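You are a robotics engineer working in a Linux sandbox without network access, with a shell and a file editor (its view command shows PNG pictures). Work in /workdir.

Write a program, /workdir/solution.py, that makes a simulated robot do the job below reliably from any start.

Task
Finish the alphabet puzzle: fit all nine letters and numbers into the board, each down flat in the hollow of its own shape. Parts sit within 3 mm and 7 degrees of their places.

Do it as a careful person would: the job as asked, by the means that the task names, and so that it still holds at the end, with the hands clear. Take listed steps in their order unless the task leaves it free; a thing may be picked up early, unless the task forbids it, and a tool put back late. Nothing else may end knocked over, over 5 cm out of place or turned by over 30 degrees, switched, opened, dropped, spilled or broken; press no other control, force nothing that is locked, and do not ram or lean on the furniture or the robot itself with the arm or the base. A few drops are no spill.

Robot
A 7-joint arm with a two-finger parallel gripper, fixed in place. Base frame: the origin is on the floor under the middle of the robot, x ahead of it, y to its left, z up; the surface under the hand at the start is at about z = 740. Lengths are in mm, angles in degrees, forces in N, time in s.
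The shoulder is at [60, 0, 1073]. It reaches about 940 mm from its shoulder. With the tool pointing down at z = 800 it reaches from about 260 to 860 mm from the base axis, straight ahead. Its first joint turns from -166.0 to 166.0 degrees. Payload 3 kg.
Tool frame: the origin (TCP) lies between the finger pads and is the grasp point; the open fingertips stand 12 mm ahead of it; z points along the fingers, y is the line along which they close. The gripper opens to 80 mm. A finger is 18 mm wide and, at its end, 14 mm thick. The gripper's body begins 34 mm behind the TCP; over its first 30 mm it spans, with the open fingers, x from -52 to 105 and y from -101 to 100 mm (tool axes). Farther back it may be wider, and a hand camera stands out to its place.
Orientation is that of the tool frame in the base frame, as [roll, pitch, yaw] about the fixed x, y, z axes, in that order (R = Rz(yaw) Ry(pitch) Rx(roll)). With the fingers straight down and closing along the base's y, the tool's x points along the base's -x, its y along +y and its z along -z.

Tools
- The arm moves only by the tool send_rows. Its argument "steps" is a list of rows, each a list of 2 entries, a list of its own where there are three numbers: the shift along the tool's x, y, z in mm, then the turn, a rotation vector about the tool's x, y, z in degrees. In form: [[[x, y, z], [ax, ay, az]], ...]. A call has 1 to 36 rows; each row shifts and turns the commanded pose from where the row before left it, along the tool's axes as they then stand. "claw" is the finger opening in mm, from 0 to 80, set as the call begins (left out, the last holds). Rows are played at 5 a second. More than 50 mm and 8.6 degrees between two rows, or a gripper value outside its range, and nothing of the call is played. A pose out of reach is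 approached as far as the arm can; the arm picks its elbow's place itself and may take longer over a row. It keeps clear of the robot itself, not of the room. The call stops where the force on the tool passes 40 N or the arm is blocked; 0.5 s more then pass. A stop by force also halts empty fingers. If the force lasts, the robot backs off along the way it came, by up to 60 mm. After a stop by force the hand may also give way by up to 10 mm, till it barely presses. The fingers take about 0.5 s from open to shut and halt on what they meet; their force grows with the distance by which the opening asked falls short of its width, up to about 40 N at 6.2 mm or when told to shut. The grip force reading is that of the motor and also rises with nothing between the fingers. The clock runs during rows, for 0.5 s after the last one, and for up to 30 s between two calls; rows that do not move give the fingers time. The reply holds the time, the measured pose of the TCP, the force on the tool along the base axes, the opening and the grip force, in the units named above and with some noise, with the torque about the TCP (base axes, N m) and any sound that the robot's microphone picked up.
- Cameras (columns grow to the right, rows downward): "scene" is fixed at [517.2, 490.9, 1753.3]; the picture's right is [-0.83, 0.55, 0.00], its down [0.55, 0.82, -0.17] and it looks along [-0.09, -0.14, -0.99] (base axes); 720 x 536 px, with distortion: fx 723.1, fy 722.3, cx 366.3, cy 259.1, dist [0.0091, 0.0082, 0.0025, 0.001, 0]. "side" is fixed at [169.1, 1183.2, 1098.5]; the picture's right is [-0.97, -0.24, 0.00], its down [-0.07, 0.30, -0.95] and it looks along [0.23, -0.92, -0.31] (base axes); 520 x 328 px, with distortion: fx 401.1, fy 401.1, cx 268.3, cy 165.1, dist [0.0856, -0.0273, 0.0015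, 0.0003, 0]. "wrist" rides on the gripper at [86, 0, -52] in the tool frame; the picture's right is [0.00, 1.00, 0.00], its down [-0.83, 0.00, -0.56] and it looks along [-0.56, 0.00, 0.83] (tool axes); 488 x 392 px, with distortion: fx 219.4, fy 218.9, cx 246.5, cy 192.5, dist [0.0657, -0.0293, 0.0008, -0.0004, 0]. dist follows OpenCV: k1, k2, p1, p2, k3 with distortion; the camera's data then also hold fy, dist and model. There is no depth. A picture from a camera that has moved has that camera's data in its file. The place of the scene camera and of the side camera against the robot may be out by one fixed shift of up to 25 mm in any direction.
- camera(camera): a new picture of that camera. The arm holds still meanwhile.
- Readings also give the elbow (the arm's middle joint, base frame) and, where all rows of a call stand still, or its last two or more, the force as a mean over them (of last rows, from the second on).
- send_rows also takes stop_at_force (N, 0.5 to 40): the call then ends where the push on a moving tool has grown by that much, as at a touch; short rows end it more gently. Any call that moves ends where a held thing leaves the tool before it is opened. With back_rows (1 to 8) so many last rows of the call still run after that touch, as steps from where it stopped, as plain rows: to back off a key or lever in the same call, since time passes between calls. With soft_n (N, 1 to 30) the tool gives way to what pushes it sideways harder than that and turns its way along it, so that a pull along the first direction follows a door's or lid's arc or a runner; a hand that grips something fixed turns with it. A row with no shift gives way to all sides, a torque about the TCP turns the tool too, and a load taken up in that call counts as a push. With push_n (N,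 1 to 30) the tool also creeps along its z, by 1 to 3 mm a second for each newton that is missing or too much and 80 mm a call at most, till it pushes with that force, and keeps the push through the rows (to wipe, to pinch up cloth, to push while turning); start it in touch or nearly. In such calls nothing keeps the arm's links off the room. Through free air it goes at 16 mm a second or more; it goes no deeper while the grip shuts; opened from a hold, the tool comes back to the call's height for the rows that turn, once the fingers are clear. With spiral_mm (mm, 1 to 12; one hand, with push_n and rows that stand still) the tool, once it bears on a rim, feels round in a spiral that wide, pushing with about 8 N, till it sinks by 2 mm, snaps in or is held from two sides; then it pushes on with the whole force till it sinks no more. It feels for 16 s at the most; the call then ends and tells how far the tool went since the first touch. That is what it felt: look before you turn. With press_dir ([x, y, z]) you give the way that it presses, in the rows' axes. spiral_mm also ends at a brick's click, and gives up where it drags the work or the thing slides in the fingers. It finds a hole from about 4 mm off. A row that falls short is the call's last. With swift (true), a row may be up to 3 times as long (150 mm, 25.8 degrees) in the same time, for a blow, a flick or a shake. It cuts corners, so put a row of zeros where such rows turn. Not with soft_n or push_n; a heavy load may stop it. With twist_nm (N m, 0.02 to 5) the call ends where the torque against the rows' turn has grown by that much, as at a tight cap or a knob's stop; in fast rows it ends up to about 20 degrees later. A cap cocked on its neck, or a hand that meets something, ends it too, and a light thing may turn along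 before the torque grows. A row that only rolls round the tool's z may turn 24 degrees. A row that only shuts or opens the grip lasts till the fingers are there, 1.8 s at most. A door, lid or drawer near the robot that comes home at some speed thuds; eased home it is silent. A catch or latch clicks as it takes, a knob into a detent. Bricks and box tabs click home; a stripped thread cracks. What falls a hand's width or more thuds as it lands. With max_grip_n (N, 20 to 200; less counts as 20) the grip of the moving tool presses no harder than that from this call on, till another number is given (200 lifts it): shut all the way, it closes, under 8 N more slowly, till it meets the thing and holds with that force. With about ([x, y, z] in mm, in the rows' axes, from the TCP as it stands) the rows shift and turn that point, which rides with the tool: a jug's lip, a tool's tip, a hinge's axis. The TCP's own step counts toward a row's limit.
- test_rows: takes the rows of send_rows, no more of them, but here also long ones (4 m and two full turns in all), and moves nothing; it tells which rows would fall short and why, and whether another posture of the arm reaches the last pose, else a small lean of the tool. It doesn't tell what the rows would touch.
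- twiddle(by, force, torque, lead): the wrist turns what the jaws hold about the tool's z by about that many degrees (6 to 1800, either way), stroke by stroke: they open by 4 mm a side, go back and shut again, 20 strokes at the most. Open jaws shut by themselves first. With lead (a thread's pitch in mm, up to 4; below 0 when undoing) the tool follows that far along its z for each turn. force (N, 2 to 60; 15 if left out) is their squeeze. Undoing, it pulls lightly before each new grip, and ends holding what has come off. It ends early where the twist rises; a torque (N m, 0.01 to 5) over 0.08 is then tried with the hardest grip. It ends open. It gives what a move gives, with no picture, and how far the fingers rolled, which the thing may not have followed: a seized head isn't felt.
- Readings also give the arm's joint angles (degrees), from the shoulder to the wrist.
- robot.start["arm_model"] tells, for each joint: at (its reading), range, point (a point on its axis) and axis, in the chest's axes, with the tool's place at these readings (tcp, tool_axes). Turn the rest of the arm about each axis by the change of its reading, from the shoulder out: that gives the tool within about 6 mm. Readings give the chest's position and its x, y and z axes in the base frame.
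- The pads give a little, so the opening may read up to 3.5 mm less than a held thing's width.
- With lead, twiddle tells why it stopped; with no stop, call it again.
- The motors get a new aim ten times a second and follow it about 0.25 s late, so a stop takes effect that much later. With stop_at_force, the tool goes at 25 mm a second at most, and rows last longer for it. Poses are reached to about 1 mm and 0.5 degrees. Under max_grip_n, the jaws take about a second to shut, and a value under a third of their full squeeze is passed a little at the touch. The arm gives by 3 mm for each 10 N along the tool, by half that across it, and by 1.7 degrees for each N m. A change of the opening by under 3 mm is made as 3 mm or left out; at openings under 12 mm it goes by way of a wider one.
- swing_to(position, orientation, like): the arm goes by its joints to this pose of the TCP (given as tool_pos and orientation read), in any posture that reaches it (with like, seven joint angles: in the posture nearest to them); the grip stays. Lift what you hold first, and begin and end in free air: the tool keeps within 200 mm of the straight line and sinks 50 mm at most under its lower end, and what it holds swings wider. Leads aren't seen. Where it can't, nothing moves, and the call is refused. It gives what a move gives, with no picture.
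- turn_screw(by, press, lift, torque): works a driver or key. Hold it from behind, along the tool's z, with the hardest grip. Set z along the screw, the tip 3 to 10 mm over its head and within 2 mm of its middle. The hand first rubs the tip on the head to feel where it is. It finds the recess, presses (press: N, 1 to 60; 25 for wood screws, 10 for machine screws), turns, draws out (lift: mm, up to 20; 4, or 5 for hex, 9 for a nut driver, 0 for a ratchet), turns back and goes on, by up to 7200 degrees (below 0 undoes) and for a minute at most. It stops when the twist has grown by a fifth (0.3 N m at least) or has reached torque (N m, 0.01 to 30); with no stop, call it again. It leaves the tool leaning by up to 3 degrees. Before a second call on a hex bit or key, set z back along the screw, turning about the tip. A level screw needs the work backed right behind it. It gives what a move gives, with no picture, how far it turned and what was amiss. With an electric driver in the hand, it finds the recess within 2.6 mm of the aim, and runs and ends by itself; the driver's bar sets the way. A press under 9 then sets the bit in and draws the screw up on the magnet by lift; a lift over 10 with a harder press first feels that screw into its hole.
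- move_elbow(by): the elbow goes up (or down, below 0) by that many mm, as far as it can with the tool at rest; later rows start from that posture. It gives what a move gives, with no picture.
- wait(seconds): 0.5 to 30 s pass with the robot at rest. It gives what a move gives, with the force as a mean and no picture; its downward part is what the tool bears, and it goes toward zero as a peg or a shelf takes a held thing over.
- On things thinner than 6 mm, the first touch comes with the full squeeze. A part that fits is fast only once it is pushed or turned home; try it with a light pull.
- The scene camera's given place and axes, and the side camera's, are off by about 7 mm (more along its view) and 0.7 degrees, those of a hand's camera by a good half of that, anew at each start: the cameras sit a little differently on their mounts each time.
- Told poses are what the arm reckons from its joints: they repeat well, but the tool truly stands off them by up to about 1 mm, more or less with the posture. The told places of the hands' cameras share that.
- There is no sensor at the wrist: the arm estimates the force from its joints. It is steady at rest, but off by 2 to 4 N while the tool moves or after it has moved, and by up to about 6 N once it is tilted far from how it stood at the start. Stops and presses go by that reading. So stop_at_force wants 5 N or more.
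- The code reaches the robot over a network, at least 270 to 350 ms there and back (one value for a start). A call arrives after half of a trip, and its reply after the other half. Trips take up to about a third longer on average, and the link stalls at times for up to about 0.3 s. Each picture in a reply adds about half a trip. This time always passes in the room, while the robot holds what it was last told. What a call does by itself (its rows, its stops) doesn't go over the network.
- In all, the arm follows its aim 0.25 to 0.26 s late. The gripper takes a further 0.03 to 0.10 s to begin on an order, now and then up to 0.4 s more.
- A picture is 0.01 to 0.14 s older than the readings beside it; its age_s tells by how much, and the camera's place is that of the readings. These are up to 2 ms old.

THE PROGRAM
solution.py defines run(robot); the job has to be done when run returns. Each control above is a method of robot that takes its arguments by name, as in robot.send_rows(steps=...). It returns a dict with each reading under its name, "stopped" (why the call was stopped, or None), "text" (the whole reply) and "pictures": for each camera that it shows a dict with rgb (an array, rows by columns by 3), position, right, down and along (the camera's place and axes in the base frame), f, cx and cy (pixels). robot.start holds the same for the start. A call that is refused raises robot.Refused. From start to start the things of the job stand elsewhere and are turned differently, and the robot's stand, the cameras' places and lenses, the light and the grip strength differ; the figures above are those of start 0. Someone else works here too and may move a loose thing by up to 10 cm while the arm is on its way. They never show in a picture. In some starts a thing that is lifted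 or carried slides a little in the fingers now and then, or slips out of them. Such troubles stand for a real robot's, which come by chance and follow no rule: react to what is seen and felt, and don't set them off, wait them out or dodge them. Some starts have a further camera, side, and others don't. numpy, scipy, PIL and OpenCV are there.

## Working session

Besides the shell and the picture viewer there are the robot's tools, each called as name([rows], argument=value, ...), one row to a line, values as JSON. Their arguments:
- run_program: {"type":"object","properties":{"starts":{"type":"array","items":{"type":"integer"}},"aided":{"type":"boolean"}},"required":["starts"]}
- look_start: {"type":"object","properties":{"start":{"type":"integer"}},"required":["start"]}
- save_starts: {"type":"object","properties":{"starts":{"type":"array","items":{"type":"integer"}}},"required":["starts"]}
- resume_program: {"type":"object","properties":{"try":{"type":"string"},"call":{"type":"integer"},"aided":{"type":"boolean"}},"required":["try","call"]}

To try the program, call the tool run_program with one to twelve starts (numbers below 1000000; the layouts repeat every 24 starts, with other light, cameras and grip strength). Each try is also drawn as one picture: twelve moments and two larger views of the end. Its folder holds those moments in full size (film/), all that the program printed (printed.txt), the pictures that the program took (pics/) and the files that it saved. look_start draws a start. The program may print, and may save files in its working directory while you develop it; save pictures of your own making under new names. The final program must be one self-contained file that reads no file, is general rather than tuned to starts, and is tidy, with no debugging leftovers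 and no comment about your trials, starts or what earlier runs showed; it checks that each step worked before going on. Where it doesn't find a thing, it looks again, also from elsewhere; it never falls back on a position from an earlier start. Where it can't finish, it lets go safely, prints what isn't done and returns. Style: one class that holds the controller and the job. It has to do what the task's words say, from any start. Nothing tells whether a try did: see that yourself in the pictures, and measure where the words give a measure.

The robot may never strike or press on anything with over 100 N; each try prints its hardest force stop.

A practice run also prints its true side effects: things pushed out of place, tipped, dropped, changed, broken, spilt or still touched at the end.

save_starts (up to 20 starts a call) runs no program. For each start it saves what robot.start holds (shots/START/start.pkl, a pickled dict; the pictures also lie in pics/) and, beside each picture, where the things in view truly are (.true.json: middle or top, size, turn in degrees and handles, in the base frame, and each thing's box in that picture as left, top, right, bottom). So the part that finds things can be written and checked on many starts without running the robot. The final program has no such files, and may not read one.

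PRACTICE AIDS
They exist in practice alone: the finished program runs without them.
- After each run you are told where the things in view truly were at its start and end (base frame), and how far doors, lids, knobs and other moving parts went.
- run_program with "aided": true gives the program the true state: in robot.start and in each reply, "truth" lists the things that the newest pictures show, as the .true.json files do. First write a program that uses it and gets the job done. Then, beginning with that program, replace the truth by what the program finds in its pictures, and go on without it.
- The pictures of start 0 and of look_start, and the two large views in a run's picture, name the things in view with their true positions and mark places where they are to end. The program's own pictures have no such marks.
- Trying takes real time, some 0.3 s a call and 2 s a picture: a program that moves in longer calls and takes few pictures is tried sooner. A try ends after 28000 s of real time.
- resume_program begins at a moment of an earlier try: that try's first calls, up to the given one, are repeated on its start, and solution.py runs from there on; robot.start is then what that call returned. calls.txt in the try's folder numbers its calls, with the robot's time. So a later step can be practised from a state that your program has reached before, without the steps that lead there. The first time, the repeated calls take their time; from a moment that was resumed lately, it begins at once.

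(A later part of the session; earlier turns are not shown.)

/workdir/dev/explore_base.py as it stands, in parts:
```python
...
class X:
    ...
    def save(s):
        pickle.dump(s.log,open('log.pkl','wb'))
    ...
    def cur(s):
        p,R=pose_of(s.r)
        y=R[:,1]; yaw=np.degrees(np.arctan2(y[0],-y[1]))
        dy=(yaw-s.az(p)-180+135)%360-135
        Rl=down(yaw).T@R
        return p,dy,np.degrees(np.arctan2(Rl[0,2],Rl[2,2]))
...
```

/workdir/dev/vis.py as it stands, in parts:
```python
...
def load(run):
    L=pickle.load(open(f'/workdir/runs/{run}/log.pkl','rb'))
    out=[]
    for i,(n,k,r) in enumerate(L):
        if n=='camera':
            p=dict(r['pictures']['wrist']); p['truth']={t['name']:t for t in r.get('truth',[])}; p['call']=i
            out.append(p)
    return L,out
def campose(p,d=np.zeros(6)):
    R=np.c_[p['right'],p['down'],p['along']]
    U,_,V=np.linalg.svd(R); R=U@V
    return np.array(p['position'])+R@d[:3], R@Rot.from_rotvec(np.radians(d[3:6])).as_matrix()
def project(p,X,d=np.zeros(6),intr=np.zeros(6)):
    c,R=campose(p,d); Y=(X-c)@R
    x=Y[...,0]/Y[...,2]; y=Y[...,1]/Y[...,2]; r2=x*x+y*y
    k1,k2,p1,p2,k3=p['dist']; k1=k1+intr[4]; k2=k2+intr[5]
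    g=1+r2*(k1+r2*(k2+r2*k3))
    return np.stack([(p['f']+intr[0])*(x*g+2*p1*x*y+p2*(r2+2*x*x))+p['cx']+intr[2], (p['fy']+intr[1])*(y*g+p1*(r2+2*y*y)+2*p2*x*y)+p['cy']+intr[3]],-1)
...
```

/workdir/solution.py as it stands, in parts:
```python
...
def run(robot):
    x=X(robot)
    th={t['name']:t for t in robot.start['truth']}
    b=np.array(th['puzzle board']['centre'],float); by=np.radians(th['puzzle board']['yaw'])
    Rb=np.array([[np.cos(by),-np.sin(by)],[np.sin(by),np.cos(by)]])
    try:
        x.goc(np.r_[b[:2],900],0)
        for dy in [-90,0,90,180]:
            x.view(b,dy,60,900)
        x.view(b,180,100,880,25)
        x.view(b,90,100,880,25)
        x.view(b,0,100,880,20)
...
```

```bash
cd /workdir/dev; cat > model.py <<'EOF'
from vis import *
from scipy.optimize import least_squares
from scipy import ndimage as ndi
np.set_printoptions(precision=2,suppress=True,linewidth=200)
def arc(cx,cy,rx,ry,a0,a1,n=None):
    n=n or 25
    t=np.radians(np.linspace(a0,a1,n)); return np.c_[cx+rx*np.cos(t),cy+ry*np.sin(t)]
A_=np.array
# name: (params, builder -> list of polylines, filler polygon)
G={
'A':([18,-21,21,-8.8],lambda p:[A_([[-p[0],p[1]],[0,p[2]],[p[0],p[1]]]),A_([[-p[0]*(p[2]-p[3])/(p[2]-p[1]),p[3]],[p[0]*(p[2]-p[3])/(p[2]-p[1]),p[3]]])]),
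'B':([-14.5,21,-21,.6,1.5,10.2,3.5,11],lambda p:[np.r_[[[p[0],p[2]],[p[0],p[1]]],arc(p[4],(p[1]+p[3])/2,p[5],(p[1]-p[3])/2,90,-90),[[p[0],p[3]]],arc(p[6],(p[2]+p[3])/2,p[7],(p[3]-p[2])/2,90,-90),[[p[0],p[2]]]]]),
'C':([3,0,19,21,46,314],lambda p:[arc(*p,49)]),
'a':([-.5,0,13,13,13.5,-14,14],lambda p:[arc(*p[:4],0,360,49),A_([[p[4],p[5]],[p[4],p[6]]])]),
'b':([.5,-8,13,13,-13.5,-21,21],lambda p:[arc(*p[:4],0,360,49),A_([[p[4],p[5]],[p[4],p[6]]])]),
'c':([2.5,0,13.5,14.5,52,308],lambda p:[arc(*p,49)]),
'1':([0,21,-21,-12,12,-12,12],lambda p:[A_([[p[5],p[6]],[p[0],p[1]],[p[0],p[2]]]),A_([[p[3],p[2]],[p[4],p[2]]])]),
'2':([0,9.5,12,11.5,165,-45,-13,-21,13.5],lambda p:[np.r_[arc(*p[:6],37),[[p[6],p[7]],[p[8],p[7]]]]]),
'3':([-1,11,11,10,150,-90,-1,-10,13.5,11,90,-150],lambda p:[arc(*p[:6],37),arc(*p[6:],37)]),
}
NAMES=list(G)
TRUE=dict(zip(NAMES,['pink capital letter','yellow capital letter','green capital letter','red small letter','orange small letter','blue small letter','purple number','blue number','red number']))
CELL={n:np.array([85*(i%3-1),68*(1-i//3)],float) for i,n in enumerate(NAMES)}
def skel_dist(lines,X):
    a=np.concatenate([l[:-1] for l in lines]); b=np.concatenate([l[1:] for l in lines]); d=b-a
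    sh=X.shape[:-1]; X=X.reshape(-1,2)
    px=X[:,:1]-a[:,0]; py=X[:,1:]-a[:,1]
    t=np.clip((px*d[:,0]+py*d[:,1])/np.maximum((d*d).sum(1),1e-9),0,1)
    return np.sqrt(((px-t*d[:,0])**2+(py-t*d[:,1])**2).min(1)).reshape(sh)
def sdf_grid(lines,r,fill=True,res=.2,half=40):
    g=np.arange(-half,half+res/2,res); X=np.stack(np.meshgrid(g,g),-1)
    D=np.concatenate([skel_dist(lines,X[i:i+50]) for i in range(0,len(g),50)])-r
    if fill:
        m=ndi.binary_fill_holes(D<0)
        inner=-(ndi.distance_transform_edt(m)*res-res/2)
        D=np.where(m&(inner<-1.5),np.minimum(inner,-1.5),np.where(m,np.minimum(D,0),D))
    return D
def look(D,X,res=.2,half=40):
    return ndi.map_coordinates(D,[(X[...,1]+half)/res,(X[...,0]+half)/res],order=1,mode='nearest')
def outline(D,step=1.,res=.2,half=40):
    c=max(cv2.findContours((D<0).astype(np.uint8),cv2.RETR_EXTERNAL,cv2.CHAIN_APPROX_NONE)[0],key=len)[:,0]*res-half
    s=np.r_[0,np.cumsum(np.linalg.norm(np.diff(c,axis=0),axis=1))]
    X=c[np.searchsorted(s,np.arange(0,s[-1],step))]
    for _ in range(2):
        N=np.c_[look(D,X+[.3,0])-look(D,X-[.3,0]),look(D,X+[0,.3])-look(D,X-[0,.3])]; m=np.linalg.norm(N,axis=1); N/=m[:,None]
        X=X-N*look(D,X)[:,None]
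    ok=m>.57
    return X[ok],N[ok]
def Rz(a):
    c,s=np.cos(np.radians(a)),np.sin(np.radians(a)); return np.array([[c,-s,0],[s,c,0],[0,0,1]])
def undist(p,uv,intr=np.zeros(6)):
    x0=(uv[:,0]-p['cx']-intr[2])/(p['f']+intr[0]); y0=(uv[:,1]-p['cy']-intr[3])/(p['fy']+intr[1]); x,y=x0,y0
    k1,k2,p1,p2,k3=p['dist']; k1=k1+intr[4]; k2=k2+intr[5]
    for _ in range(10):
        r2=x*x+y*y; g=1+r2*(k1+r2*(k2+r2*k3))
        x,y=(x0-2*p1*x*y-p2*(r2+2*x*x))/g,(y0-p1*(r2+2*y*y)-2*p2*x*y)/g
    return np.c_[x,y,np.ones_like(x)]
def sample(im,uv):
    return cv2.remap(im,uv[...,0].astype(np.float32),uv[...,1].astype(np.float32),cv2.INTER_CUBIC,borderMode=cv2.BORDER_REPLICATE)
def img_normals(p,X,Tn,N,d):
    uv=project(p,X,d); t=project(p,X+.1*Tn,d)-uv; n=np.c_[t[:,1],-t[:,0]]; n/=np.linalg.norm(n,axis=1)[:,None]
    o=project(p,X+.1*N,d)-uv; k=(o*n).sum(1)
    return uv,n*np.sign(k)[:,None],np.abs(k)*10
def in_view(p,uv,X,d,m=5):
    c,R=campose(p,d); Y=(X-c)@R; h,w=p['rgb'].shape[:2]
    ok=(Y[:,2]>20)&(np.hypot(Y[:,0],Y[:,1])<1.5*Y[:,2])&(uv[:,0]>m)&(uv[:,0]<w-1-m)&(uv[:,1]>m)&(uv[:,1]<h-1-m)
    return ok
def peak(g,ts):
    i=np.clip(g.argmax(1),1,g.shape[1]-2); r=np.arange(len(g)); a,b,c=g[r,i-1],g[r,i],g[r,i+1]
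    return ts[i]+np.clip(.5*(a-c)/np.minimum(a-2*b+c,-1e-9),-1,1)*(ts[1]-ts[0]),b,(i>1)&(i<g.shape[1]-2)
EOF
cat > fitboard.py <<'EOF'
from model import *
L,P=load('005_start1'); P=P[:44]
t=P[0]['truth']['puzzle board']
DEP=6.
par={n:np.array(G[n][0],float) for n in NAMES}; cell={n:CELL[n].copy() for n in NAMES}
rad=6.9
B=np.array([581,-11,754.,-85]); d=np.zeros(6)
def measure(p,dp,Ds,OL,span):
    im=p['rgb'].astype(np.float32)[...,0].copy(); out=[]
    Rb=Rz(B[3]); c,_=campose(p,dp); cb=(c-B[:3])@Rb
    for n in NAMES:
        X,N=OL[n]; Xc=X+cell[n]
        near=((cb[:2]-Xc)*N).sum(1)/cb[2]
        for z,sel in ((0,near>.03),(-DEP,near<-.35)):
            X3=np.c_[Xc[sel],np.full(sel.sum(),z)]; N3=np.c_[N[sel],np.zeros(sel.sum())]
            if not len(X3): continue
            # the floor must be visible just inside
            Q=X3-N3*2.0; ok=np.ones(len(Q),bool)
            for zz in (0,-3,-6):
                q=cb+(Q-cb)*((zz-cb[2])/(Q[:,2:]-cb[2])); ok&=look(Ds[n],q[:,:2]-cell[n])<-.8
            W=X3@Rb.T+B[:3]; Nw=N3@Rb.T
            uv,nn,sc=img_normals(p,W,np.cross([0,0,1],Nw),Nw,dp)
            ok&=in_view(p,uv,W,dp)&(uv[:,1]<250)&(sc>.8)
            if ok.sum()<2: continue
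            uv,nn,sc=uv[ok],nn[ok],sc[ok]
            ts=np.arange(-span,span+.01,.25)
            g=sample(im,uv[:,None]+nn[:,None]*(ts+.5)[:,None])-sample(im,uv[:,None]+nn[:,None]*(ts-.5)[:,None])
            s,v,good=peak(g,ts); good&=v>8
            out.append((n,z,(uv+nn*s[:,None])[good],sc[good],X3[ok][good],N3[ok][good]))
    return out
def res_rigid(p,M,dp,Bp,intr=np.zeros(6)):
    c,R=campose(p,dp); Rb=Rz(Bp[3]); cb=(c-Bp[:3])@Rb
    uv=np.concatenate([m[2] for m in M]); sc=np.concatenate([m[3] for m in M]); X=np.concatenate([m[4] for m in M]); N=np.concatenate([m[5] for m in M])
    r=undist(p,uv,intr)@R.T@Rb
    q=cb+r*((X[:,2]-cb[2])/r[:,2])[:,None]
    return ((q-X)*N).sum(1)*sc
def build():
    Ds={n:sdf_grid(G[n][1](par[n]),rad) for n in NAMES}; return Ds,{n:outline(Ds[n]) for n in NAMES}
if __name__=='__main__':
    Ds,OL=build()
    for span in (10,8,5,3,2):
        M=[measure(p,d,Ds,OL,span) for p in P]
        f=lambda v:np.concatenate([res_rigid(p,m,v[:6],v[6:]) for p,m in zip(P,M)])
        o=least_squares(f,np.r_[d,B],loss='cauchy',f_scale=span/5); d,B=o.x[:6],o.x[6:]
        print(span,d,B,len(o.fun),np.median(abs(o.fun)))
    dps=[d.copy() for p in P]; intr=np.zeros(6)
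    for it in range(4):
        M=[measure(p,dp,Ds,OL,2) for p,dp in zip(P,dps)]
        for i,p in enumerate(P):
            o=least_squares(lambda v:np.r_[res_rigid(p,M[i],v,B),(v-d)/[.5,.5,.5,.1,.1,.1]*.5],dps[i],loss='cauchy',f_scale=.4); dps[i]=o.x
        print('per picture dev',(np.array(dps)-d).std(0))
        M=[measure(p,dp,Ds,OL,2) for p,dp in zip(P,dps)]
        for n in NAMES:
            Q=[];S=[];Z=[]
            for p,dp,m in zip(P,dps,M):
                c,R=campose(p,dp); Rb=Rz(B[3]); cb=(c-B[:3])@Rb
                for k in m:
                    if k[0]==n and len(k[2]):
                        r=undist(p,k[2])@R.T@Rb; q=cb+r*((k[1]-cb[2])/r[:,2])[:,None]; Q.append(q[:,:2]-cell[n]); S.append(k[3]); Z.append(q[:,2])
            Q=np.concatenate(Q);S=np.concatenate(S);Z=np.concatenate(Z); top=Z>-1
            f=lambda v:np.r_[((skel_dist(G[n][1](v[:-1]),Q)-v[-1])*S)[top],(v[:-1]-G[n][0])*.1]
            o=least_squares(f,np.r_[par[n],rad],loss='cauchy',f_scale=.4); par[n]=o.x[:-1]
            e=skel_dist(G[n][1](par[n]),Q)-o.x[-1]
            print(n,o.x,top.sum(),'mad px %.3f'%np.median(abs(o.fun)),'floor bias mm %.2f mad %.2f'%(np.median(e[~top]),np.median(abs(e[~top]))))
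            if it==3: np.save(f'/tmp/hq_{NAMES.index(n)}.npy',np.c_[Q,e,top])
        Ds,OL=build()
    M=[measure(p,dp,Ds,OL,2) for p,dp in zip(P,dps)]
    f=lambda v:np.concatenate([res_rigid(p,m,v[:6],v[6:10],v[10:]) for p,m in zip(P,M)])
    o=least_squares(f,np.r_[d,B,np.zeros(6)],loss='cauchy',f_scale=.5); print('with intr',o.x,np.median(abs(o.fun)))
    f=lambda v:np.concatenate([res_rigid(p,m,v[:6],v[6:10]) for p,m in zip(P,M)])
    o=least_squares(f,np.r_[d,B],loss='cauchy',f_scale=.5); print('without',o.x,np.median(abs(o.fun)))
    for p,dp in zip(P,dps): print((campose(p,dp)[0]-campose(p,o.x[:6])[0]),(dp-o.x[:6])[3:])
    pickle.dump((par,o.x,dps),open('board_fit.pkl','wb'))
EOF
time python3 fitboard.py
```

```text
10 [ 3.96  1.89 -2.15 -0.14 -0.25 -0.17] [580.08 -10.52 757.14 -84.89] 21114 1.3473143304095125
8 [ 4.14  1.95 -1.73 -0.08 -0.24 -0.1 ] [580.15 -10.44 756.59 -84.89] 21893 1.1384361267546625
5 [ 4.12  1.82 -1.66 -0.12 -0.23 -0.09] [580.21 -10.43 756.27 -84.87] 21408 0.9235447198251809
3 [ 4.12  1.8  -1.62 -0.13 -0.22 -0.08] [580.23 -10.37 756.12 -84.86] 20132 0.7427272163185125
2 [ 4.19  1.85 -1.64 -0.12 -0.25 -0.08] [580.23 -10.33 756.06 -84.87] 17913 0.5993580482424781
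per picture dev [0.7  1.02 0.67 0.45 0.26 0.15]
A [ 17.76 -20.31  21.09  -8.59   6.87] 1136 mad px 0.169 floor bias mm 0.07 mad 0.19
B [-13.57  20.61 -20.03  -0.44   2.37   9.     3.07  11.57   7.42] 1140 mad px 0.291 floor bias mm -0.13 mad 0.24
C [  3.05   0.24  19.01  20.83  48.02 312.     7.01] 1409 mad px 0.184 floor bias mm -0.19 mad 0.23
a [ -0.31   0.09  13.02  12.88  13.47 -13.78  13.97   6.96] 1244 mad px 0.169 floor bias mm 0.01 mad 0.14
b [  0.15  -7.91  13.31  12.9  -13.57 -20.77  20.89   6.93] 1620 mad px 0.269 floor bias mm -0.03 mad 0.16
c [  2.58  -0.08  13.86  14.3   55.35 304.47   6.97] 1580 mad px 0.204 floor bias mm -0.07 mad 0.17
1 [  0.11  20.49 -21.1  -11.77  11.89 -11.56  11.66   7.03] 1047 mad px 0.252 floor bias mm -0.06 mad 0.17
2 [  0.06   9.05  12.3   11.35 160.19 -44.01 -13.1  -21.29  13.58   7.07] 1708 mad px 0.221 floor bias mm -0.25 mad 0.27
3 [  -0.49   10.15   11.65   10.25  149.66  -89.74   -0.56  -10.72   13.44   10.6    89.59 -149.78    7.03] 1036 mad px 0.258 floor bias mm -0.25 mad 0.29
per picture dev [0.9  1.03 0.57 0.45 0.25 0.16]
A [ 17.75 -20.2   21.35  -8.51   6.85] 1229 mad px 0.147 floor bias mm 0.08 mad 0.14
B [-13.37  21.03 -20.    -0.82   1.22  10.22   3.94  10.61   7.1 ] 1201 mad px 0.222 floor bias mm -0.02 mad 0.20
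C [  3.04   0.31  18.98  20.79  47.99 311.33   6.92] 1499 mad px 0.168 floor bias mm 0.01 mad 0.11
a [ -0.19   0.14  13.08  12.8   13.49 -13.66  13.97   6.95] 1255 mad px 0.150 floor bias mm 0.02 mad 0.10
b [  0.15  -7.85  13.11  12.79 -13.58 -20.6   20.84   6.98] 1644 mad px 0.195 floor bias mm 0.02 mad 0.12
c [  2.47  -0.09  13.97  14.27  55.6  303.97   6.9 ] 1583 mad px 0.189 floor bias mm 0.04 mad 0.10
1 [  0.23  20.4  -21.19 -11.7   12.01 -11.44  11.71   7.  ] 1057 mad px 0.187 floor bias mm 0.01 mad 0.12
2 [  0.08   9.04  12.37  11.3  159.61 -44.02 -12.99 -21.31  13.71   6.96] 1891 mad px 0.167 floor bias mm 0.02 mad 0.09
3 [  -0.35    9.9    11.82   10.37  149.39  -89.83   -0.46  -10.95   13.41   10.35   88.67 -149.67    6.98] 1459 mad px 0.192 floor bias mm -0.06 mad 0.12
per picture dev [0.83 0.82 0.51 0.36 0.21 0.13]
A [ 17.74 -20.11  21.41  -8.41   6.91] 1276 mad px 0.168 floor bias mm 0.04 mad 0.11
B [-13.34  20.96 -20.12  -0.9    1.77   9.72   3.62  11.05   7.02] 1280 mad px 0.222 floor bias mm 0.03 mad 0.13
C [  2.98   0.32  18.93  20.78  48.08 311.35   6.91] 1495 mad px 0.148 floor bias mm 0.03 mad 0.09
a [ -0.13   0.16  13.07  12.81  13.59 -13.63  13.99   6.92] 1236 mad px 0.150 floor bias mm 0.04 mad 0.09
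b [  0.14  -7.84  13.    12.79 -13.57 -20.56  20.81   6.97] 1658 mad px 0.177 floor bias mm 0.03 mad 0.10
c [  2.37  -0.1   13.96  14.3   55.59 304.05   6.9 ] 1578 mad px 0.136 floor bias mm 0.04 mad 0.09
1 [  0.33  20.37 -21.23 -11.63  12.09 -11.3   11.71   7.01] 1060 mad px 0.184 floor bias mm 0.02 mad 0.10
2 [  0.11   9.03  12.39  11.33 159.4  -46.02 -12.94 -21.32  13.83   6.94] 1888 mad px 0.152 floor bias mm 0.04 mad 0.09
3 [  -0.35    9.84   11.85   10.39  149.41  -89.9    -0.46  -10.99   13.38   10.37   88.99 -149.56    6.93] 1492 mad px 0.145 floor bias mm 0.04 mad 0.09
per picture dev [0.92 0.78 0.46 0.35 0.26 0.12]
A [ 17.79 -20.12  21.53  -8.38   6.89] 1277 mad px 0.142 floor bias mm 0.04 mad 0.12
B [-13.26  20.85 -20.09  -0.55   2.05   9.4    3.4   11.35   7.07] 1316 mad px 0.170 floor bias mm 0.07 mad 0.12
C [  2.94   0.32  18.91  20.77  48.2  311.34   6.91] 1493 mad px 0.138 floor bias mm 0.03 mad 0.09
a [ -0.05   0.18  13.04  12.77  13.61 -13.59  13.97   6.96] 1248 mad px 0.137 floor bias mm 0.04 mad 0.08
b [  0.14  -7.85  12.96  12.81 -13.58 -20.59  20.82   6.94] 1651 mad px 0.169 floor bias mm 0.04 mad 0.09
c [  2.32  -0.1   13.95  14.31  55.55 304.03   6.9 ] 1589 mad px 0.127 floor bias mm 0.04 mad 0.09
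1 [  0.42  20.42 -21.22 -11.54  12.17 -11.26  11.68   6.97] 1052 mad px 0.165 floor bias mm 0.06 mad 0.10
2 [  0.13   9.02  12.38  11.34 159.28 -46.41 -12.87 -21.32  13.84   6.94] 1886 mad px 0.148 floor bias mm 0.05 mad 0.09
3 [  -0.38    9.81   11.86   10.39  149.29  -89.85   -0.47  -11.02   13.37   10.37   89.09 -149.52    6.92] 1483 mad px 0.137 floor bias mm 0.05 mad 0.08
with intr [  3.88   1.89  -2.43  -0.25  -0.24  -0.1  580.23 -10.32 755.27 -84.84   2.13   1.46  -0.47   1.28   0.01  -0.  ] 0.44803543063769374
without [  3.97   1.57  -1.15  -0.12  -0.19  -0.09 580.23 -10.33 755.54 -84.84] 0.5120683012594461
[ 0.44  1.09 -1.25] [-0.37 -0.12 -0.05]
[1.37 0.6  0.1 ] [ 0.44 -0.11 -0.09]
[ 1.84  0.19 -0.71] [-0.03  0.5   0.23]
[ 0.56  0.13 -0.56] [-0.16  0.06  0.01]
[ 0.76  0.4  -0.34] [-0.2   0.11  0.04]
[ 0.8   1.63 -1.14] [0.54 0.25 0.15]
[ 0.72  0.12 -0.48] [ 0.24 -0.04 -0.01]
[1.   0.36 0.2 ] [ 0.17 -0.08 -0.06]
[1.11 0.16 0.2 ] [-0.35 -0.23  0.04]
[ 0.61 -0.53  0.53] [ 0.12  0.04 -0.  ]
[0.92 0.23 0.56] [0.25 0.21 0.3 ]
[-0.06 -1.32  0.96] [ 0.4  -0.33 -0.14]
[-0.01 -1.23  0.57] [-0.01 -0.27 -0.12]
[-0.08  0.05  0.41] [ 0.26 -0.06  0.2 ]
[ 0.58 -1.15  0.75] [0.41 0.31 0.06]
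[ 0.19 -0.02  0.13] [-0.13 -0.09  0.04]
[-0.66 -0.36  0.29] [-0.22  0.12  0.08]
[ 1.03 -1.77  1.77] [0.87 0.81 0.24]
[-1.06 -0.58  0.26] [ 0.02 -0.22  0.08]
[ 0.36 -2.61 -0.24] [-0.38 -0.73 -0.19]
[-0.03  0.02  0.73] [ 0.39 -0.07 -0.11]
[0.82 0.01 0.6 ] [-0.09  0.2   0.18]
[0.98 0.39 0.67] [ 0.3  -0.1  -0.07]
[1.15 0.13 0.09] [-0.19 -0.31 -0.08]
[ 0.42 -0.01  0.45] [ 0.04 -0.22  0.  ]
[0.48 0.42 0.65] [ 0.37 -0.2  -0.09]
[ 0.59 -0.5  -0.01] [-0.24  0.15  0.18]
[-0.08 -0.19  0.44] [ 0.07 -0.07 -0.03]
[-0.66 -0.16  0.26] [ 0.01 -0.03 -0.05]
[-1.32 -1.26 -0.58] [-0.63 -0.28  0.17]
[0.17 0.41 0.6 ] [ 0.49 -0.22 -0.13]
[-0.17 -0.35  0.18] [-0.07 -0.09  0.01]
[1.12 0.33 0.22] [-0.01 -0.32 -0.1 ]
[0.71 1.29 0.91] [ 0.15 -0.33 -0.07]
[0.84 0.65 0.3 ] [-0.02  0.14  0.13]
[0.54 1.19 0.71] [0.03 0.19 0.02]
[-0.36  0.67  0.86] [0.19 0.08 0.  ]
[-0.05  0.17  0.03] [-0.24 -0.    0.11]
[0.83 0.97 0.67] [ 0.39 -0.24 -0.09]
[0.37 0.17 0.31] [ 0.04 -0.18 -0.07]
[-0.49  0.43  0.21] [-0.02 -0.04 -0.03]
[ 1.31 -0.6   1.84] [ 1.19  0.48 -0.27]
[-1.01 -0.31  0.16] [-0.41 -0.22  0.01]
[-1.74  0.47  1.83] [ 0.76  0.   -0.2 ]
real	0m27.439s
user	0m35.691s
sys	0m1.377s
```

```bash
cd /workdir/dev; cat > ba_board.py <<'EOF'
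import sys, fitboard as F
from fitboard import *
par0,x,dps=pickle.load(open('board_fit.pkl','rb')); par.update(par0)
d=x[:6].copy(); F.B=B=x[6:].copy(); dev=np.array(dps)-d; intr=np.zeros(6); dep=np.array([6.]); radv=np.array([6.95])
use_intr=int(sys.argv[1])
off={}; k=0
for n in NAMES: off[n]=k; k+=len(par[n])
iR=k; iD=k+1; iI=k+2; iC=k+8; iB=k+14; iP=k+18; NP=iP+6*len(P)
def qof(p,uv,z,dp,B,intr):
    c,R=campose(p,dp); Rb=Rz(B[3]); cb=(c-B[:3])@Rb
    r=undist(p,uv,intr)@R.T@Rb
    return (cb+r*((z-cb[2])/r[:,2])[:,None])[:,:2]
for it in range(10):
    F.rad=radv[0]; Ds,OL=build()
    PP=[dict(p,f=p['f']+intr[0],fy=p['fy']+intr[1],cx=p['cx']+intr[2],cy=p['cy']+intr[3],dist=p['dist']+np.r_[intr[4:],0,0,0]) for p in P]
    H=np.zeros((NP,NP)); g=np.zeros(NP); allr=[]; dump=[]
    for i,p in enumerate(P):
        M=[m for m in measure(PP[i],d+dev[i],Ds,OL,2.5) if len(m[2])]
        uv=np.concatenate([m[2] for m in M]); sc=np.concatenate([m[3] for m in M]); X=np.concatenate([m[4] for m in M]); N=np.concatenate([m[5] for m in M])[:,:2]
        nm=np.concatenate([[NAMES.index(m[0])]*len(m[2]) for m in M]); fl=X[:,2]<-1
        q=qof(p,uv,-dep[0]*fl,d+dev[i],B,intr); J=np.zeros((len(q),NP)); r=np.zeros(len(q))
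        for j,n in enumerate(NAMES):
            s=nm==j
            if not s.any(): continue
            r[s]=skel_dist(G[n][1](par[n]),q[s]-cell[n])-radv[0]
            for a in range(len(par[n])):
                v=par[n].copy(); v[a]+=.01; J[s,off[n]+a]=(skel_dist(G[n][1](v),q[s]-cell[n])-radv[0]-r[s])/.01
        J[:,iR]=-1
        J[:,iD]=((qof(p,uv,-(dep[0]+.01)*fl,d+dev[i],B,intr)-q)*N).sum(1)/.01
        for a in range(6):
            e=np.eye(6)[a]*1e-3
            J[:,iC+a]=J[:,iP+6*i+a]=((qof(p,uv,-dep[0]*fl,d+dev[i]+e,B,intr)-q)*N).sum(1)/1e-3
            J[:,iI+a]=((qof(p,uv,-dep[0]*fl,d+dev[i],B,intr+e)-q)*N).sum(1)/1e-3
        for a in range(4): J[:,iB+a]=((qof(p,uv,-dep[0]*fl,d+dev[i],B+np.eye(4)[a]*1e-3,intr)-q)*N).sum(1)/1e-3
        dump.append(np.c_[q,r,fl,uv,r*sc])
        r*=sc; J*=sc[:,None]; w=1/(1+(r/.4)**2)/.5**2*np.where(fl,.3,1); allr.append(r)
        H+=J.T@(J*w[:,None]); g+=J.T@(w*r)
    pr=np.zeros(NP); cur=np.zeros(NP)
    for n in NAMES: pr[off[n]:off[n]+len(par[n])]=np.where(np.abs(G[n][0])>40,1/10,1/1.); cur[off[n]:off[n]+len(par[n])]=par[n]-G[n][0]
    pr[iI:iI+6]=[.1,.1,.1,.1,10,10] if use_intr else 1e5; cur[iI:iI+6]=intr
    pr[iP:]=np.tile(1/np.array([.5,.5,.5,.1,.1,.1]),len(P)); cur[iP:]=dev.ravel()
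    st=-np.linalg.solve(H+np.diag(pr**2+1e-6),g+pr**2*cur)
    for n in NAMES: par[n]=par[n]+st[off[n]:off[n]+len(par[n])]
    radv+=st[iR]; dep+=st[iD]; intr+=st[iI:iI+6]; d+=st[iC:iC+6]; B+=st[iB:iB+4]; dev+=st[iP:].reshape(-1,6)
    print(it,'mad %.3f'%np.median(abs(np.concatenate(allr))),'rad',radv,'dep',dep,'intr',intr[:4],intr[4:]*100,'d',d,'B',B,'dev',dev.std(0))
for n in NAMES: print(n,par[n])
pickle.dump((par,np.r_[d,B],dev+d,intr,np.concatenate(dump)),open(f'board_ba{use_intr}.pkl','wb'))
EOF
python3 ba_board.py 0; python3 ba_board.py 1
```

```text
0 mad 0.493 rad [6.89] dep [5.63] intr [ 0. -0. -0. -0.] [-0. -0.] d [ 4.16  2.27 -1.98 -0.05 -0.24 -0.11] B [579.96  -9.95 756.27 -84.86] dev [0.24 0.17 0.23 0.05 0.04 0.04]
1 mad 0.124 rad [6.88] dep [5.6] intr [ 0. -0. -0. -0.] [-0. -0.] d [ 4.18  2.34 -2.13 -0.05 -0.25 -0.11] B [579.9   -9.85 756.4  -84.93] dev [0.23 0.16 0.21 0.05 0.05 0.03]
2 mad 0.111 rad [6.88] dep [5.59] intr [ 0. -0. -0. -0.] [-0. -0.] d [ 4.18  2.33 -2.13 -0.05 -0.25 -0.11] B [579.88  -9.81 756.36 -84.95] dev [0.21 0.15 0.2  0.05 0.05 0.03]
3 mad 0.112 rad [6.88] dep [5.58] intr [ 0. -0. -0. -0.] [-0. -0.] d [ 4.18  2.31 -2.1  -0.05 -0.25 -0.1 ] B [579.81  -9.83 756.32 -84.95] dev [0.21 0.15 0.2  0.05 0.05 0.03]
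4 mad 0.112 rad [6.88] dep [5.58] intr [ 0. -0. -0. -0.] [-0. -0.] d [ 4.18  2.34 -2.14 -0.05 -0.25 -0.11] B [579.91  -9.81 756.38 -84.95] dev [0.21 0.15 0.2  0.05 0.05 0.04]
5 mad 0.112 rad [6.88] dep [5.58] intr [ 0. -0. -0. -0.] [-0. -0.] d [ 4.18  2.37 -2.2  -0.05 -0.25 -0.11] B [579.9   -9.78 756.41 -84.96] dev [0.2  0.15 0.19 0.05 0.05 0.04]
6 mad 0.111 rad [6.88] dep [5.59] intr [ 0. -0. -0. -0.] [-0. -0.] d [ 4.18  2.38 -2.22 -0.05 -0.25 -0.11] B [579.95  -9.77 756.43 -84.96] dev [0.2  0.15 0.19 0.06 0.05 0.04]
7 mad 0.112 rad [6.88] dep [5.58] intr [ 0. -0. -0. -0.] [-0. -0.] d [ 4.18  2.35 -2.18 -0.05 -0.25 -0.11] B [580.11  -9.75 756.37 -84.96] dev [0.2  0.15 0.19 0.05 0.05 0.04]
8 mad 0.112 rad [6.88] dep [5.58] intr [ 0. -0. -0. -0.] [-0. -0.] d [ 4.19  2.37 -2.21 -0.05 -0.25 -0.1 ] B [580.16  -9.73 756.4  -84.96] dev [0.2  0.14 0.19 0.06 0.05 0.03]
9 mad 0.112 rad [6.88] dep [5.58] intr [ 0. -0. -0. -0.] [-0. -0.] d [ 4.18  2.36 -2.2  -0.05 -0.25 -0.11] B [580.11  -9.74 756.38 -84.96] dev [0.2  0.14 0.19 0.05 0.05 0.04]
A [ 17.92 -19.94  21.82  -8.08]
B [-13.11  21.81 -20.03   0.86   2.08  10.75   3.89  11.94]
C [  3.79   0.89  18.94  20.91  48.43 311.45]
a [  0.11   0.03  13.01  12.91  13.97 -13.9   13.94]
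b [  0.7   -7.95  13.06  12.92 -13.12 -20.86  20.9 ]
c [  3.26  -0.03  13.97  14.42  55.64 304.17]
1 [  0.99  20.08 -21.76 -10.86  12.89 -10.9   11.18]
2 [  0.83   8.66  12.43  11.42 159.51 -46.39 -12.12 -21.79  14.68]
3 [   0.64    9.56   11.92   10.46  149.37  -89.68    0.59  -11.37   13.42   10.44   88.   -149.42]
0 mad 0.493 rad [6.89] dep [5.64] intr [ 0.45  0.36 -0.32  0.17] [-0.06  0.04] d [ 4.02  2.23 -2.06 -0.07 -0.25 -0.11] B [579.96  -9.97 756.13 -84.85] dev [0.25 0.17 0.19 0.05 0.04 0.04]
1 mad 0.122 rad [6.88] dep [5.61] intr [ 0.5   0.44 -0.35  0.12] [-0.03  0.02] d [ 4.03  2.21 -2.12 -0.08 -0.26 -0.11] B [579.89  -9.92 756.18 -84.92] dev [0.24 0.17 0.19 0.05 0.04 0.04]
2 mad 0.113 rad [6.88] dep [5.6] intr [ 0.45  0.41 -0.36  0.06] [-0.03  0.02] d [ 4.03  2.21 -2.16 -0.07 -0.26 -0.11] B [579.88  -9.84 756.16 -84.95] dev [0.21 0.15 0.17 0.05 0.04 0.03]
3 mad 0.111 rad [6.88] dep [5.6] intr [ 0.44  0.42 -0.33  0.03] [-0.04  0.03] d [ 4.04  2.18 -2.11 -0.07 -0.26 -0.11] B [579.72  -9.86 756.14 -84.95] dev [0.21 0.16 0.18 0.05 0.05 0.03]
4 mad 0.111 rad [6.88] dep [5.6] intr [ 0.49  0.47 -0.35  0.05] [-0.05  0.04] d [ 4.03  2.14 -2.11 -0.08 -0.27 -0.11] B [579.81  -9.83 756.09 -84.96] dev [0.21 0.16 0.17 0.05 0.05 0.04]
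5 mad 0.111 rad [6.88] dep [5.6] intr [ 0.39  0.37 -0.34 -0.01] [-0.05  0.04] d [ 4.04  2.16 -2.11 -0.06 -0.26 -0.11] B [579.84  -9.79 756.1  -84.95] dev [0.19 0.15 0.17 0.05 0.05 0.04]
6 mad 0.111 rad [6.88] dep [5.6] intr [ 0.38  0.39 -0.34 -0.05] [-0.05  0.03] d [ 4.04  2.16 -2.14 -0.06 -0.26 -0.11] B [579.75  -9.81 756.15 -84.95] dev [0.19 0.14 0.17 0.05 0.05 0.03]
7 mad 0.111 rad [6.88] dep [5.6] intr [ 0.43  0.43 -0.35  0.01] [-0.04  0.03] d [ 4.04  2.13 -2.09 -0.07 -0.27 -0.11] B [579.89  -9.81 756.07 -84.95] dev [0.2  0.15 0.17 0.05 0.05 0.04]
8 mad 0.110 rad [6.88] dep [5.6] intr [ 0.43  0.44 -0.36 -0.03] [-0.05  0.04] d [ 4.03  2.14 -2.12 -0.07 -0.26 -0.11] B [579.91  -9.81 756.11 -84.95] dev [0.2  0.15 0.17 0.05 0.05 0.04]
9 mad 0.112 rad [6.88] dep [5.6] intr [ 0.44  0.41 -0.35  0.04] [-0.05  0.04] d [ 4.03  2.2  -2.16 -0.07 -0.26 -0.11] B [579.89  -9.8  756.14 -84.95] dev [0.2  0.15 0.17 0.05 0.05 0.03]
A [ 17.92 -19.72  22.04  -7.86]
B [-13.13  22.02 -19.82   1.06   2.03  10.77   3.86  11.95]
C [  3.73   1.09  18.95  20.9   48.43 311.43]
a [  0.11   0.26  13.    12.91  13.97 -13.66  14.17]
b [  0.67  -7.73  13.06  12.92 -13.15 -20.63  21.12]
c [  3.19   0.18  13.98  14.42  55.66 304.16]
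1 [  1.    20.32 -21.51 -10.87  12.91 -10.88  11.41]
2 [  0.8    8.89  12.43  11.42 159.54 -46.04 -12.14 -21.55  14.66]
3 [   0.58    9.78   11.93   10.45  149.34  -89.6     0.54  -11.14   13.42   10.44   89.33 -149.43]
```

```bash
cd /workdir/dev; cat > ba2.py <<'EOF'
import sys, fitboard as F
from fitboard import *
_,x,dps,_,_=pickle.load(open('board_ba0.pkl','rb'))
par.update({k:np.array(v,float) for k,v in {'A':[18,-21,21,-9],'B':[-14.5,21,-21,0,.5,11,2.5,12],'C':[3,0,19,21,48,312],'a':[-.5,0,13,13,13.5,-14,14],'b':[.5,-8,13,13,-13.5,-21,21],'c':[3,0,14,14.5,55,305],'1':[0,21,-21,-12,12,-12,12],'2':[-.5,9.5,12.5,11.5,160,-45,-13.5,-21,13.5],'3':[-1,10.5,12,10.5,150,-90,-1,-10.5,13.5,10.5,90,-150]}.items()})
for n in NAMES: cell[n]=cell[n]*[1,69/68]+[.7,0]
d=x[:6].copy(); F.B=B=x[6:].copy(); dev=np.array(dps)-d; intr=np.zeros(6); dep=np.array([6.]); radv=np.array([6.95]); size=np.array([135.,110.])
k=18; iR=k; iD=k+1; iS=k+2; iC=k+4; iB=k+10; iP=k+14; NP=iP+6*len(P)
def qof(p,uv,z,dp,B):
    c,R=campose(p,dp); Rb=Rz(B[3]); cb=(c-B[:3])@Rb
    r=undist(p,uv)@R.T@Rb
    return (cb+r*((z-cb[2])/r[:,2])[:,None])[:,:2]
def border(p,dp):
    X=[];N=[]
    for a in (0,1):
        for s in (-1,1):
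            for t in np.arange(-size[1-a]+15,size[1-a]-14,2):
                x=[0,0,0];n=[0,0,0];x[a]=s*size[a];x[1-a]=t;n[a]=s;X.append(x);N.append(n)
    X=np.array(X);N=np.array(N,float);Rb=Rz(B[3]); c,_=campose(p,dp); cb=(c-B[:3])@Rb
    W=X@Rb.T+B[:3];Nw=N@Rb.T
    uv,nn,sc=img_normals(p,W,np.cross([0,0,1],Nw),Nw,dp)
    ok=in_view(p,uv,W,dp)&(uv[:,1]<250)&(sc>.6)&(((cb-X)*N).sum(1)<-5)
    if ok.sum()<3: return []
    uv,nn,sc=uv[ok],nn[ok],sc[ok]; im=p['rgb'].astype(np.float32); im=(im[...,2]-im[...,0]).copy()
    ts=np.arange(-3,3.01,.25)
    g=sample(im,uv[:,None]+nn[:,None]*(ts+.5)[:,None])-sample(im,uv[:,None]+nn[:,None]*(ts-.5)[:,None])
    s,v,good=peak(g,ts); good&=v>8
    return [('edge',0,(uv+nn*s[:,None])[good],sc[good],X[ok][good],N[ok][good])]
for it in range(8):
    F.rad=radv[0]; Ds,OL=build()
    H=np.zeros((NP,NP)); g=np.zeros(NP); allr=[]; dump=[]
    for i,p in enumerate(P):
        M=[m for m in measure(p,d+dev[i],Ds,OL,2.5)+border(p,d+dev[i]) if len(m[2])]
        uv=np.concatenate([m[2] for m in M]); sc=np.concatenate([m[3] for m in M]); X=np.concatenate([m[4] for m in M]); N=np.concatenate([m[5] for m in M])[:,:2]
        nm=np.concatenate([[(NAMES+['edge']).index(m[0])]*len(m[2]) for m in M]); fl=X[:,2]<-1
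        q=qof(p,uv,-dep[0]*fl,d+dev[i],B); J=np.zeros((len(q),NP)); r=((q-X[:,:2])*N).sum(1)
        for j,n in enumerate(NAMES):
            s=nm==j; J[s,2*j:2*j+2]=-N[s]
        J[nm<9,iR]=-1; J[nm==9,iS:iS+2]=-abs(N[nm==9])
        J[:,iD]=((qof(p,uv,-(dep[0]+.01)*fl,d+dev[i],B)-q)*N).sum(1)/.01
        for a in range(6):
            e=np.eye(6)[a]*1e-3
            J[:,iC+a]=J[:,iP+6*i+a]=((qof(p,uv,-dep[0]*fl,d+dev[i]+e,B)-q)*N).sum(1)/1e-3
        for a in range(4): J[:,iB+a]=((qof(p,uv,-dep[0]*fl,d+dev[i],B+np.eye(4)[a]*1e-3)-q)*N).sum(1)/1e-3
        dump.append(np.c_[q,r,fl,nm])
        r*=sc; J*=sc[:,None]; w=1/(1+(r/.4)**2)/.5**2*np.where(fl,.3,1); allr.append(r)
        H+=J.T@(J*w[:,None]); g+=J.T@(w*r)
    pr=np.zeros(NP); cur=np.zeros(NP)
    pr[iP:]=np.tile(1/np.array([.5,.5,.5,.1,.1,.1]),len(P)); cur[iP:]=dev.ravel()
    pr[iB+2]=100; cur[iB+2]=B[2]-754.4
    st=-np.linalg.solve(H+np.diag(pr**2+1e-6),g+pr**2*cur)
    for j,n in enumerate(NAMES): cell[n]=cell[n]+st[2*j:2*j+2]
    radv+=st[iR]; dep+=st[iD]; size+=st[iS:iS+2]; d+=st[iC:iC+6]; B+=st[iB:iB+4]; dev+=st[iP:].reshape(-1,6)
    print(it,'mad %.3f'%np.median(abs(np.concatenate(allr))),'rad',radv,'dep',dep,'size',size,'d',d,'B',B,'dev',dev.std(0))
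for n in NAMES: print(n,cell[n])
D=np.concatenate(dump)
pickle.dump((par,cell,d,B),open('ba2.pkl','wb'))
im=np.full((1400,1700,3),255,np.uint8)
for x,y,r,fl,n in D:
    if not fl:
        c=int(np.clip(r/.4,-1,1)*255); cv2.circle(im,(int(850+6*x),int(700-6*y)),2,(max(0,-c),0 if abs(c)>128 else 160,max(0,c)),-1)
cv2.imwrite('/tmp/a.png',im)
EOF
python3 ba2.py
```

```text
0 mad 0.486 rad [6.88] dep [5.64] size [135.19 110.19] d [ 4.18  1.33 -0.92 -0.08 -0.24 -0.12] B [580.3  -10.51 754.4  -84.97] dev [0.12 0.21 0.14 0.04 0.04 0.03]
1 mad 0.136 rad [6.88] dep [5.6] size [135.24 110.2 ] d [ 4.18  1.33 -0.96 -0.09 -0.24 -0.11] B [580.26 -10.55 754.4  -84.98] dev [0.13 0.22 0.15 0.05 0.05 0.04]
2 mad 0.125 rad [6.88] dep [5.59] size [135.26 110.21] d [ 4.19  1.33 -0.98 -0.09 -0.25 -0.11] B [580.26 -10.56 754.4  -84.98] dev [0.13 0.22 0.15 0.06 0.05 0.04]
3 mad 0.124 rad [6.88] dep [5.59] size [135.26 110.21] d [ 4.19  1.33 -0.98 -0.09 -0.24 -0.11] B [580.26 -10.56 754.4  -84.98] dev [0.12 0.22 0.15 0.06 0.05 0.04]
4 mad 0.124 rad [6.88] dep [5.59] size [135.26 110.21] d [ 4.19  1.33 -0.98 -0.09 -0.25 -0.11] B [580.25 -10.57 754.4  -84.98] dev [0.13 0.22 0.15 0.06 0.05 0.04]
5 mad 0.124 rad [6.88] dep [5.59] size [135.26 110.21] d [ 4.19  1.33 -0.98 -0.09 -0.25 -0.11] B [580.26 -10.57 754.4  -84.98] dev [0.13 0.22 0.15 0.06 0.05 0.04]
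6 mad 0.124 rad [6.88] dep [5.59] size [135.26 110.21] d [ 4.19  1.33 -0.98 -0.09 -0.25 -0.11] B [580.25 -10.57 754.4  -84.98] dev [0.13 0.22 0.15 0.06 0.05 0.04]
7 mad 0.124 rad [6.88] dep [5.59] size [135.26 110.21] d [ 4.19  1.33 -0.98 -0.09 -0.25 -0.11] B [580.26 -10.57 754.4  -84.98] dev [0.13 0.22 0.15 0.06 0.05 0.04]
A [-86.16  69.07]
B [ 0.5  69.02]
C [85.21 69.06]
a [-85.61  -0.11]
b [-0.51 -0.09]
c [84.69 -0.08]
1 [-85.14 -69.23]
2 [  0.52 -69.18]
3 [ 86.17 -69.2 ]
```

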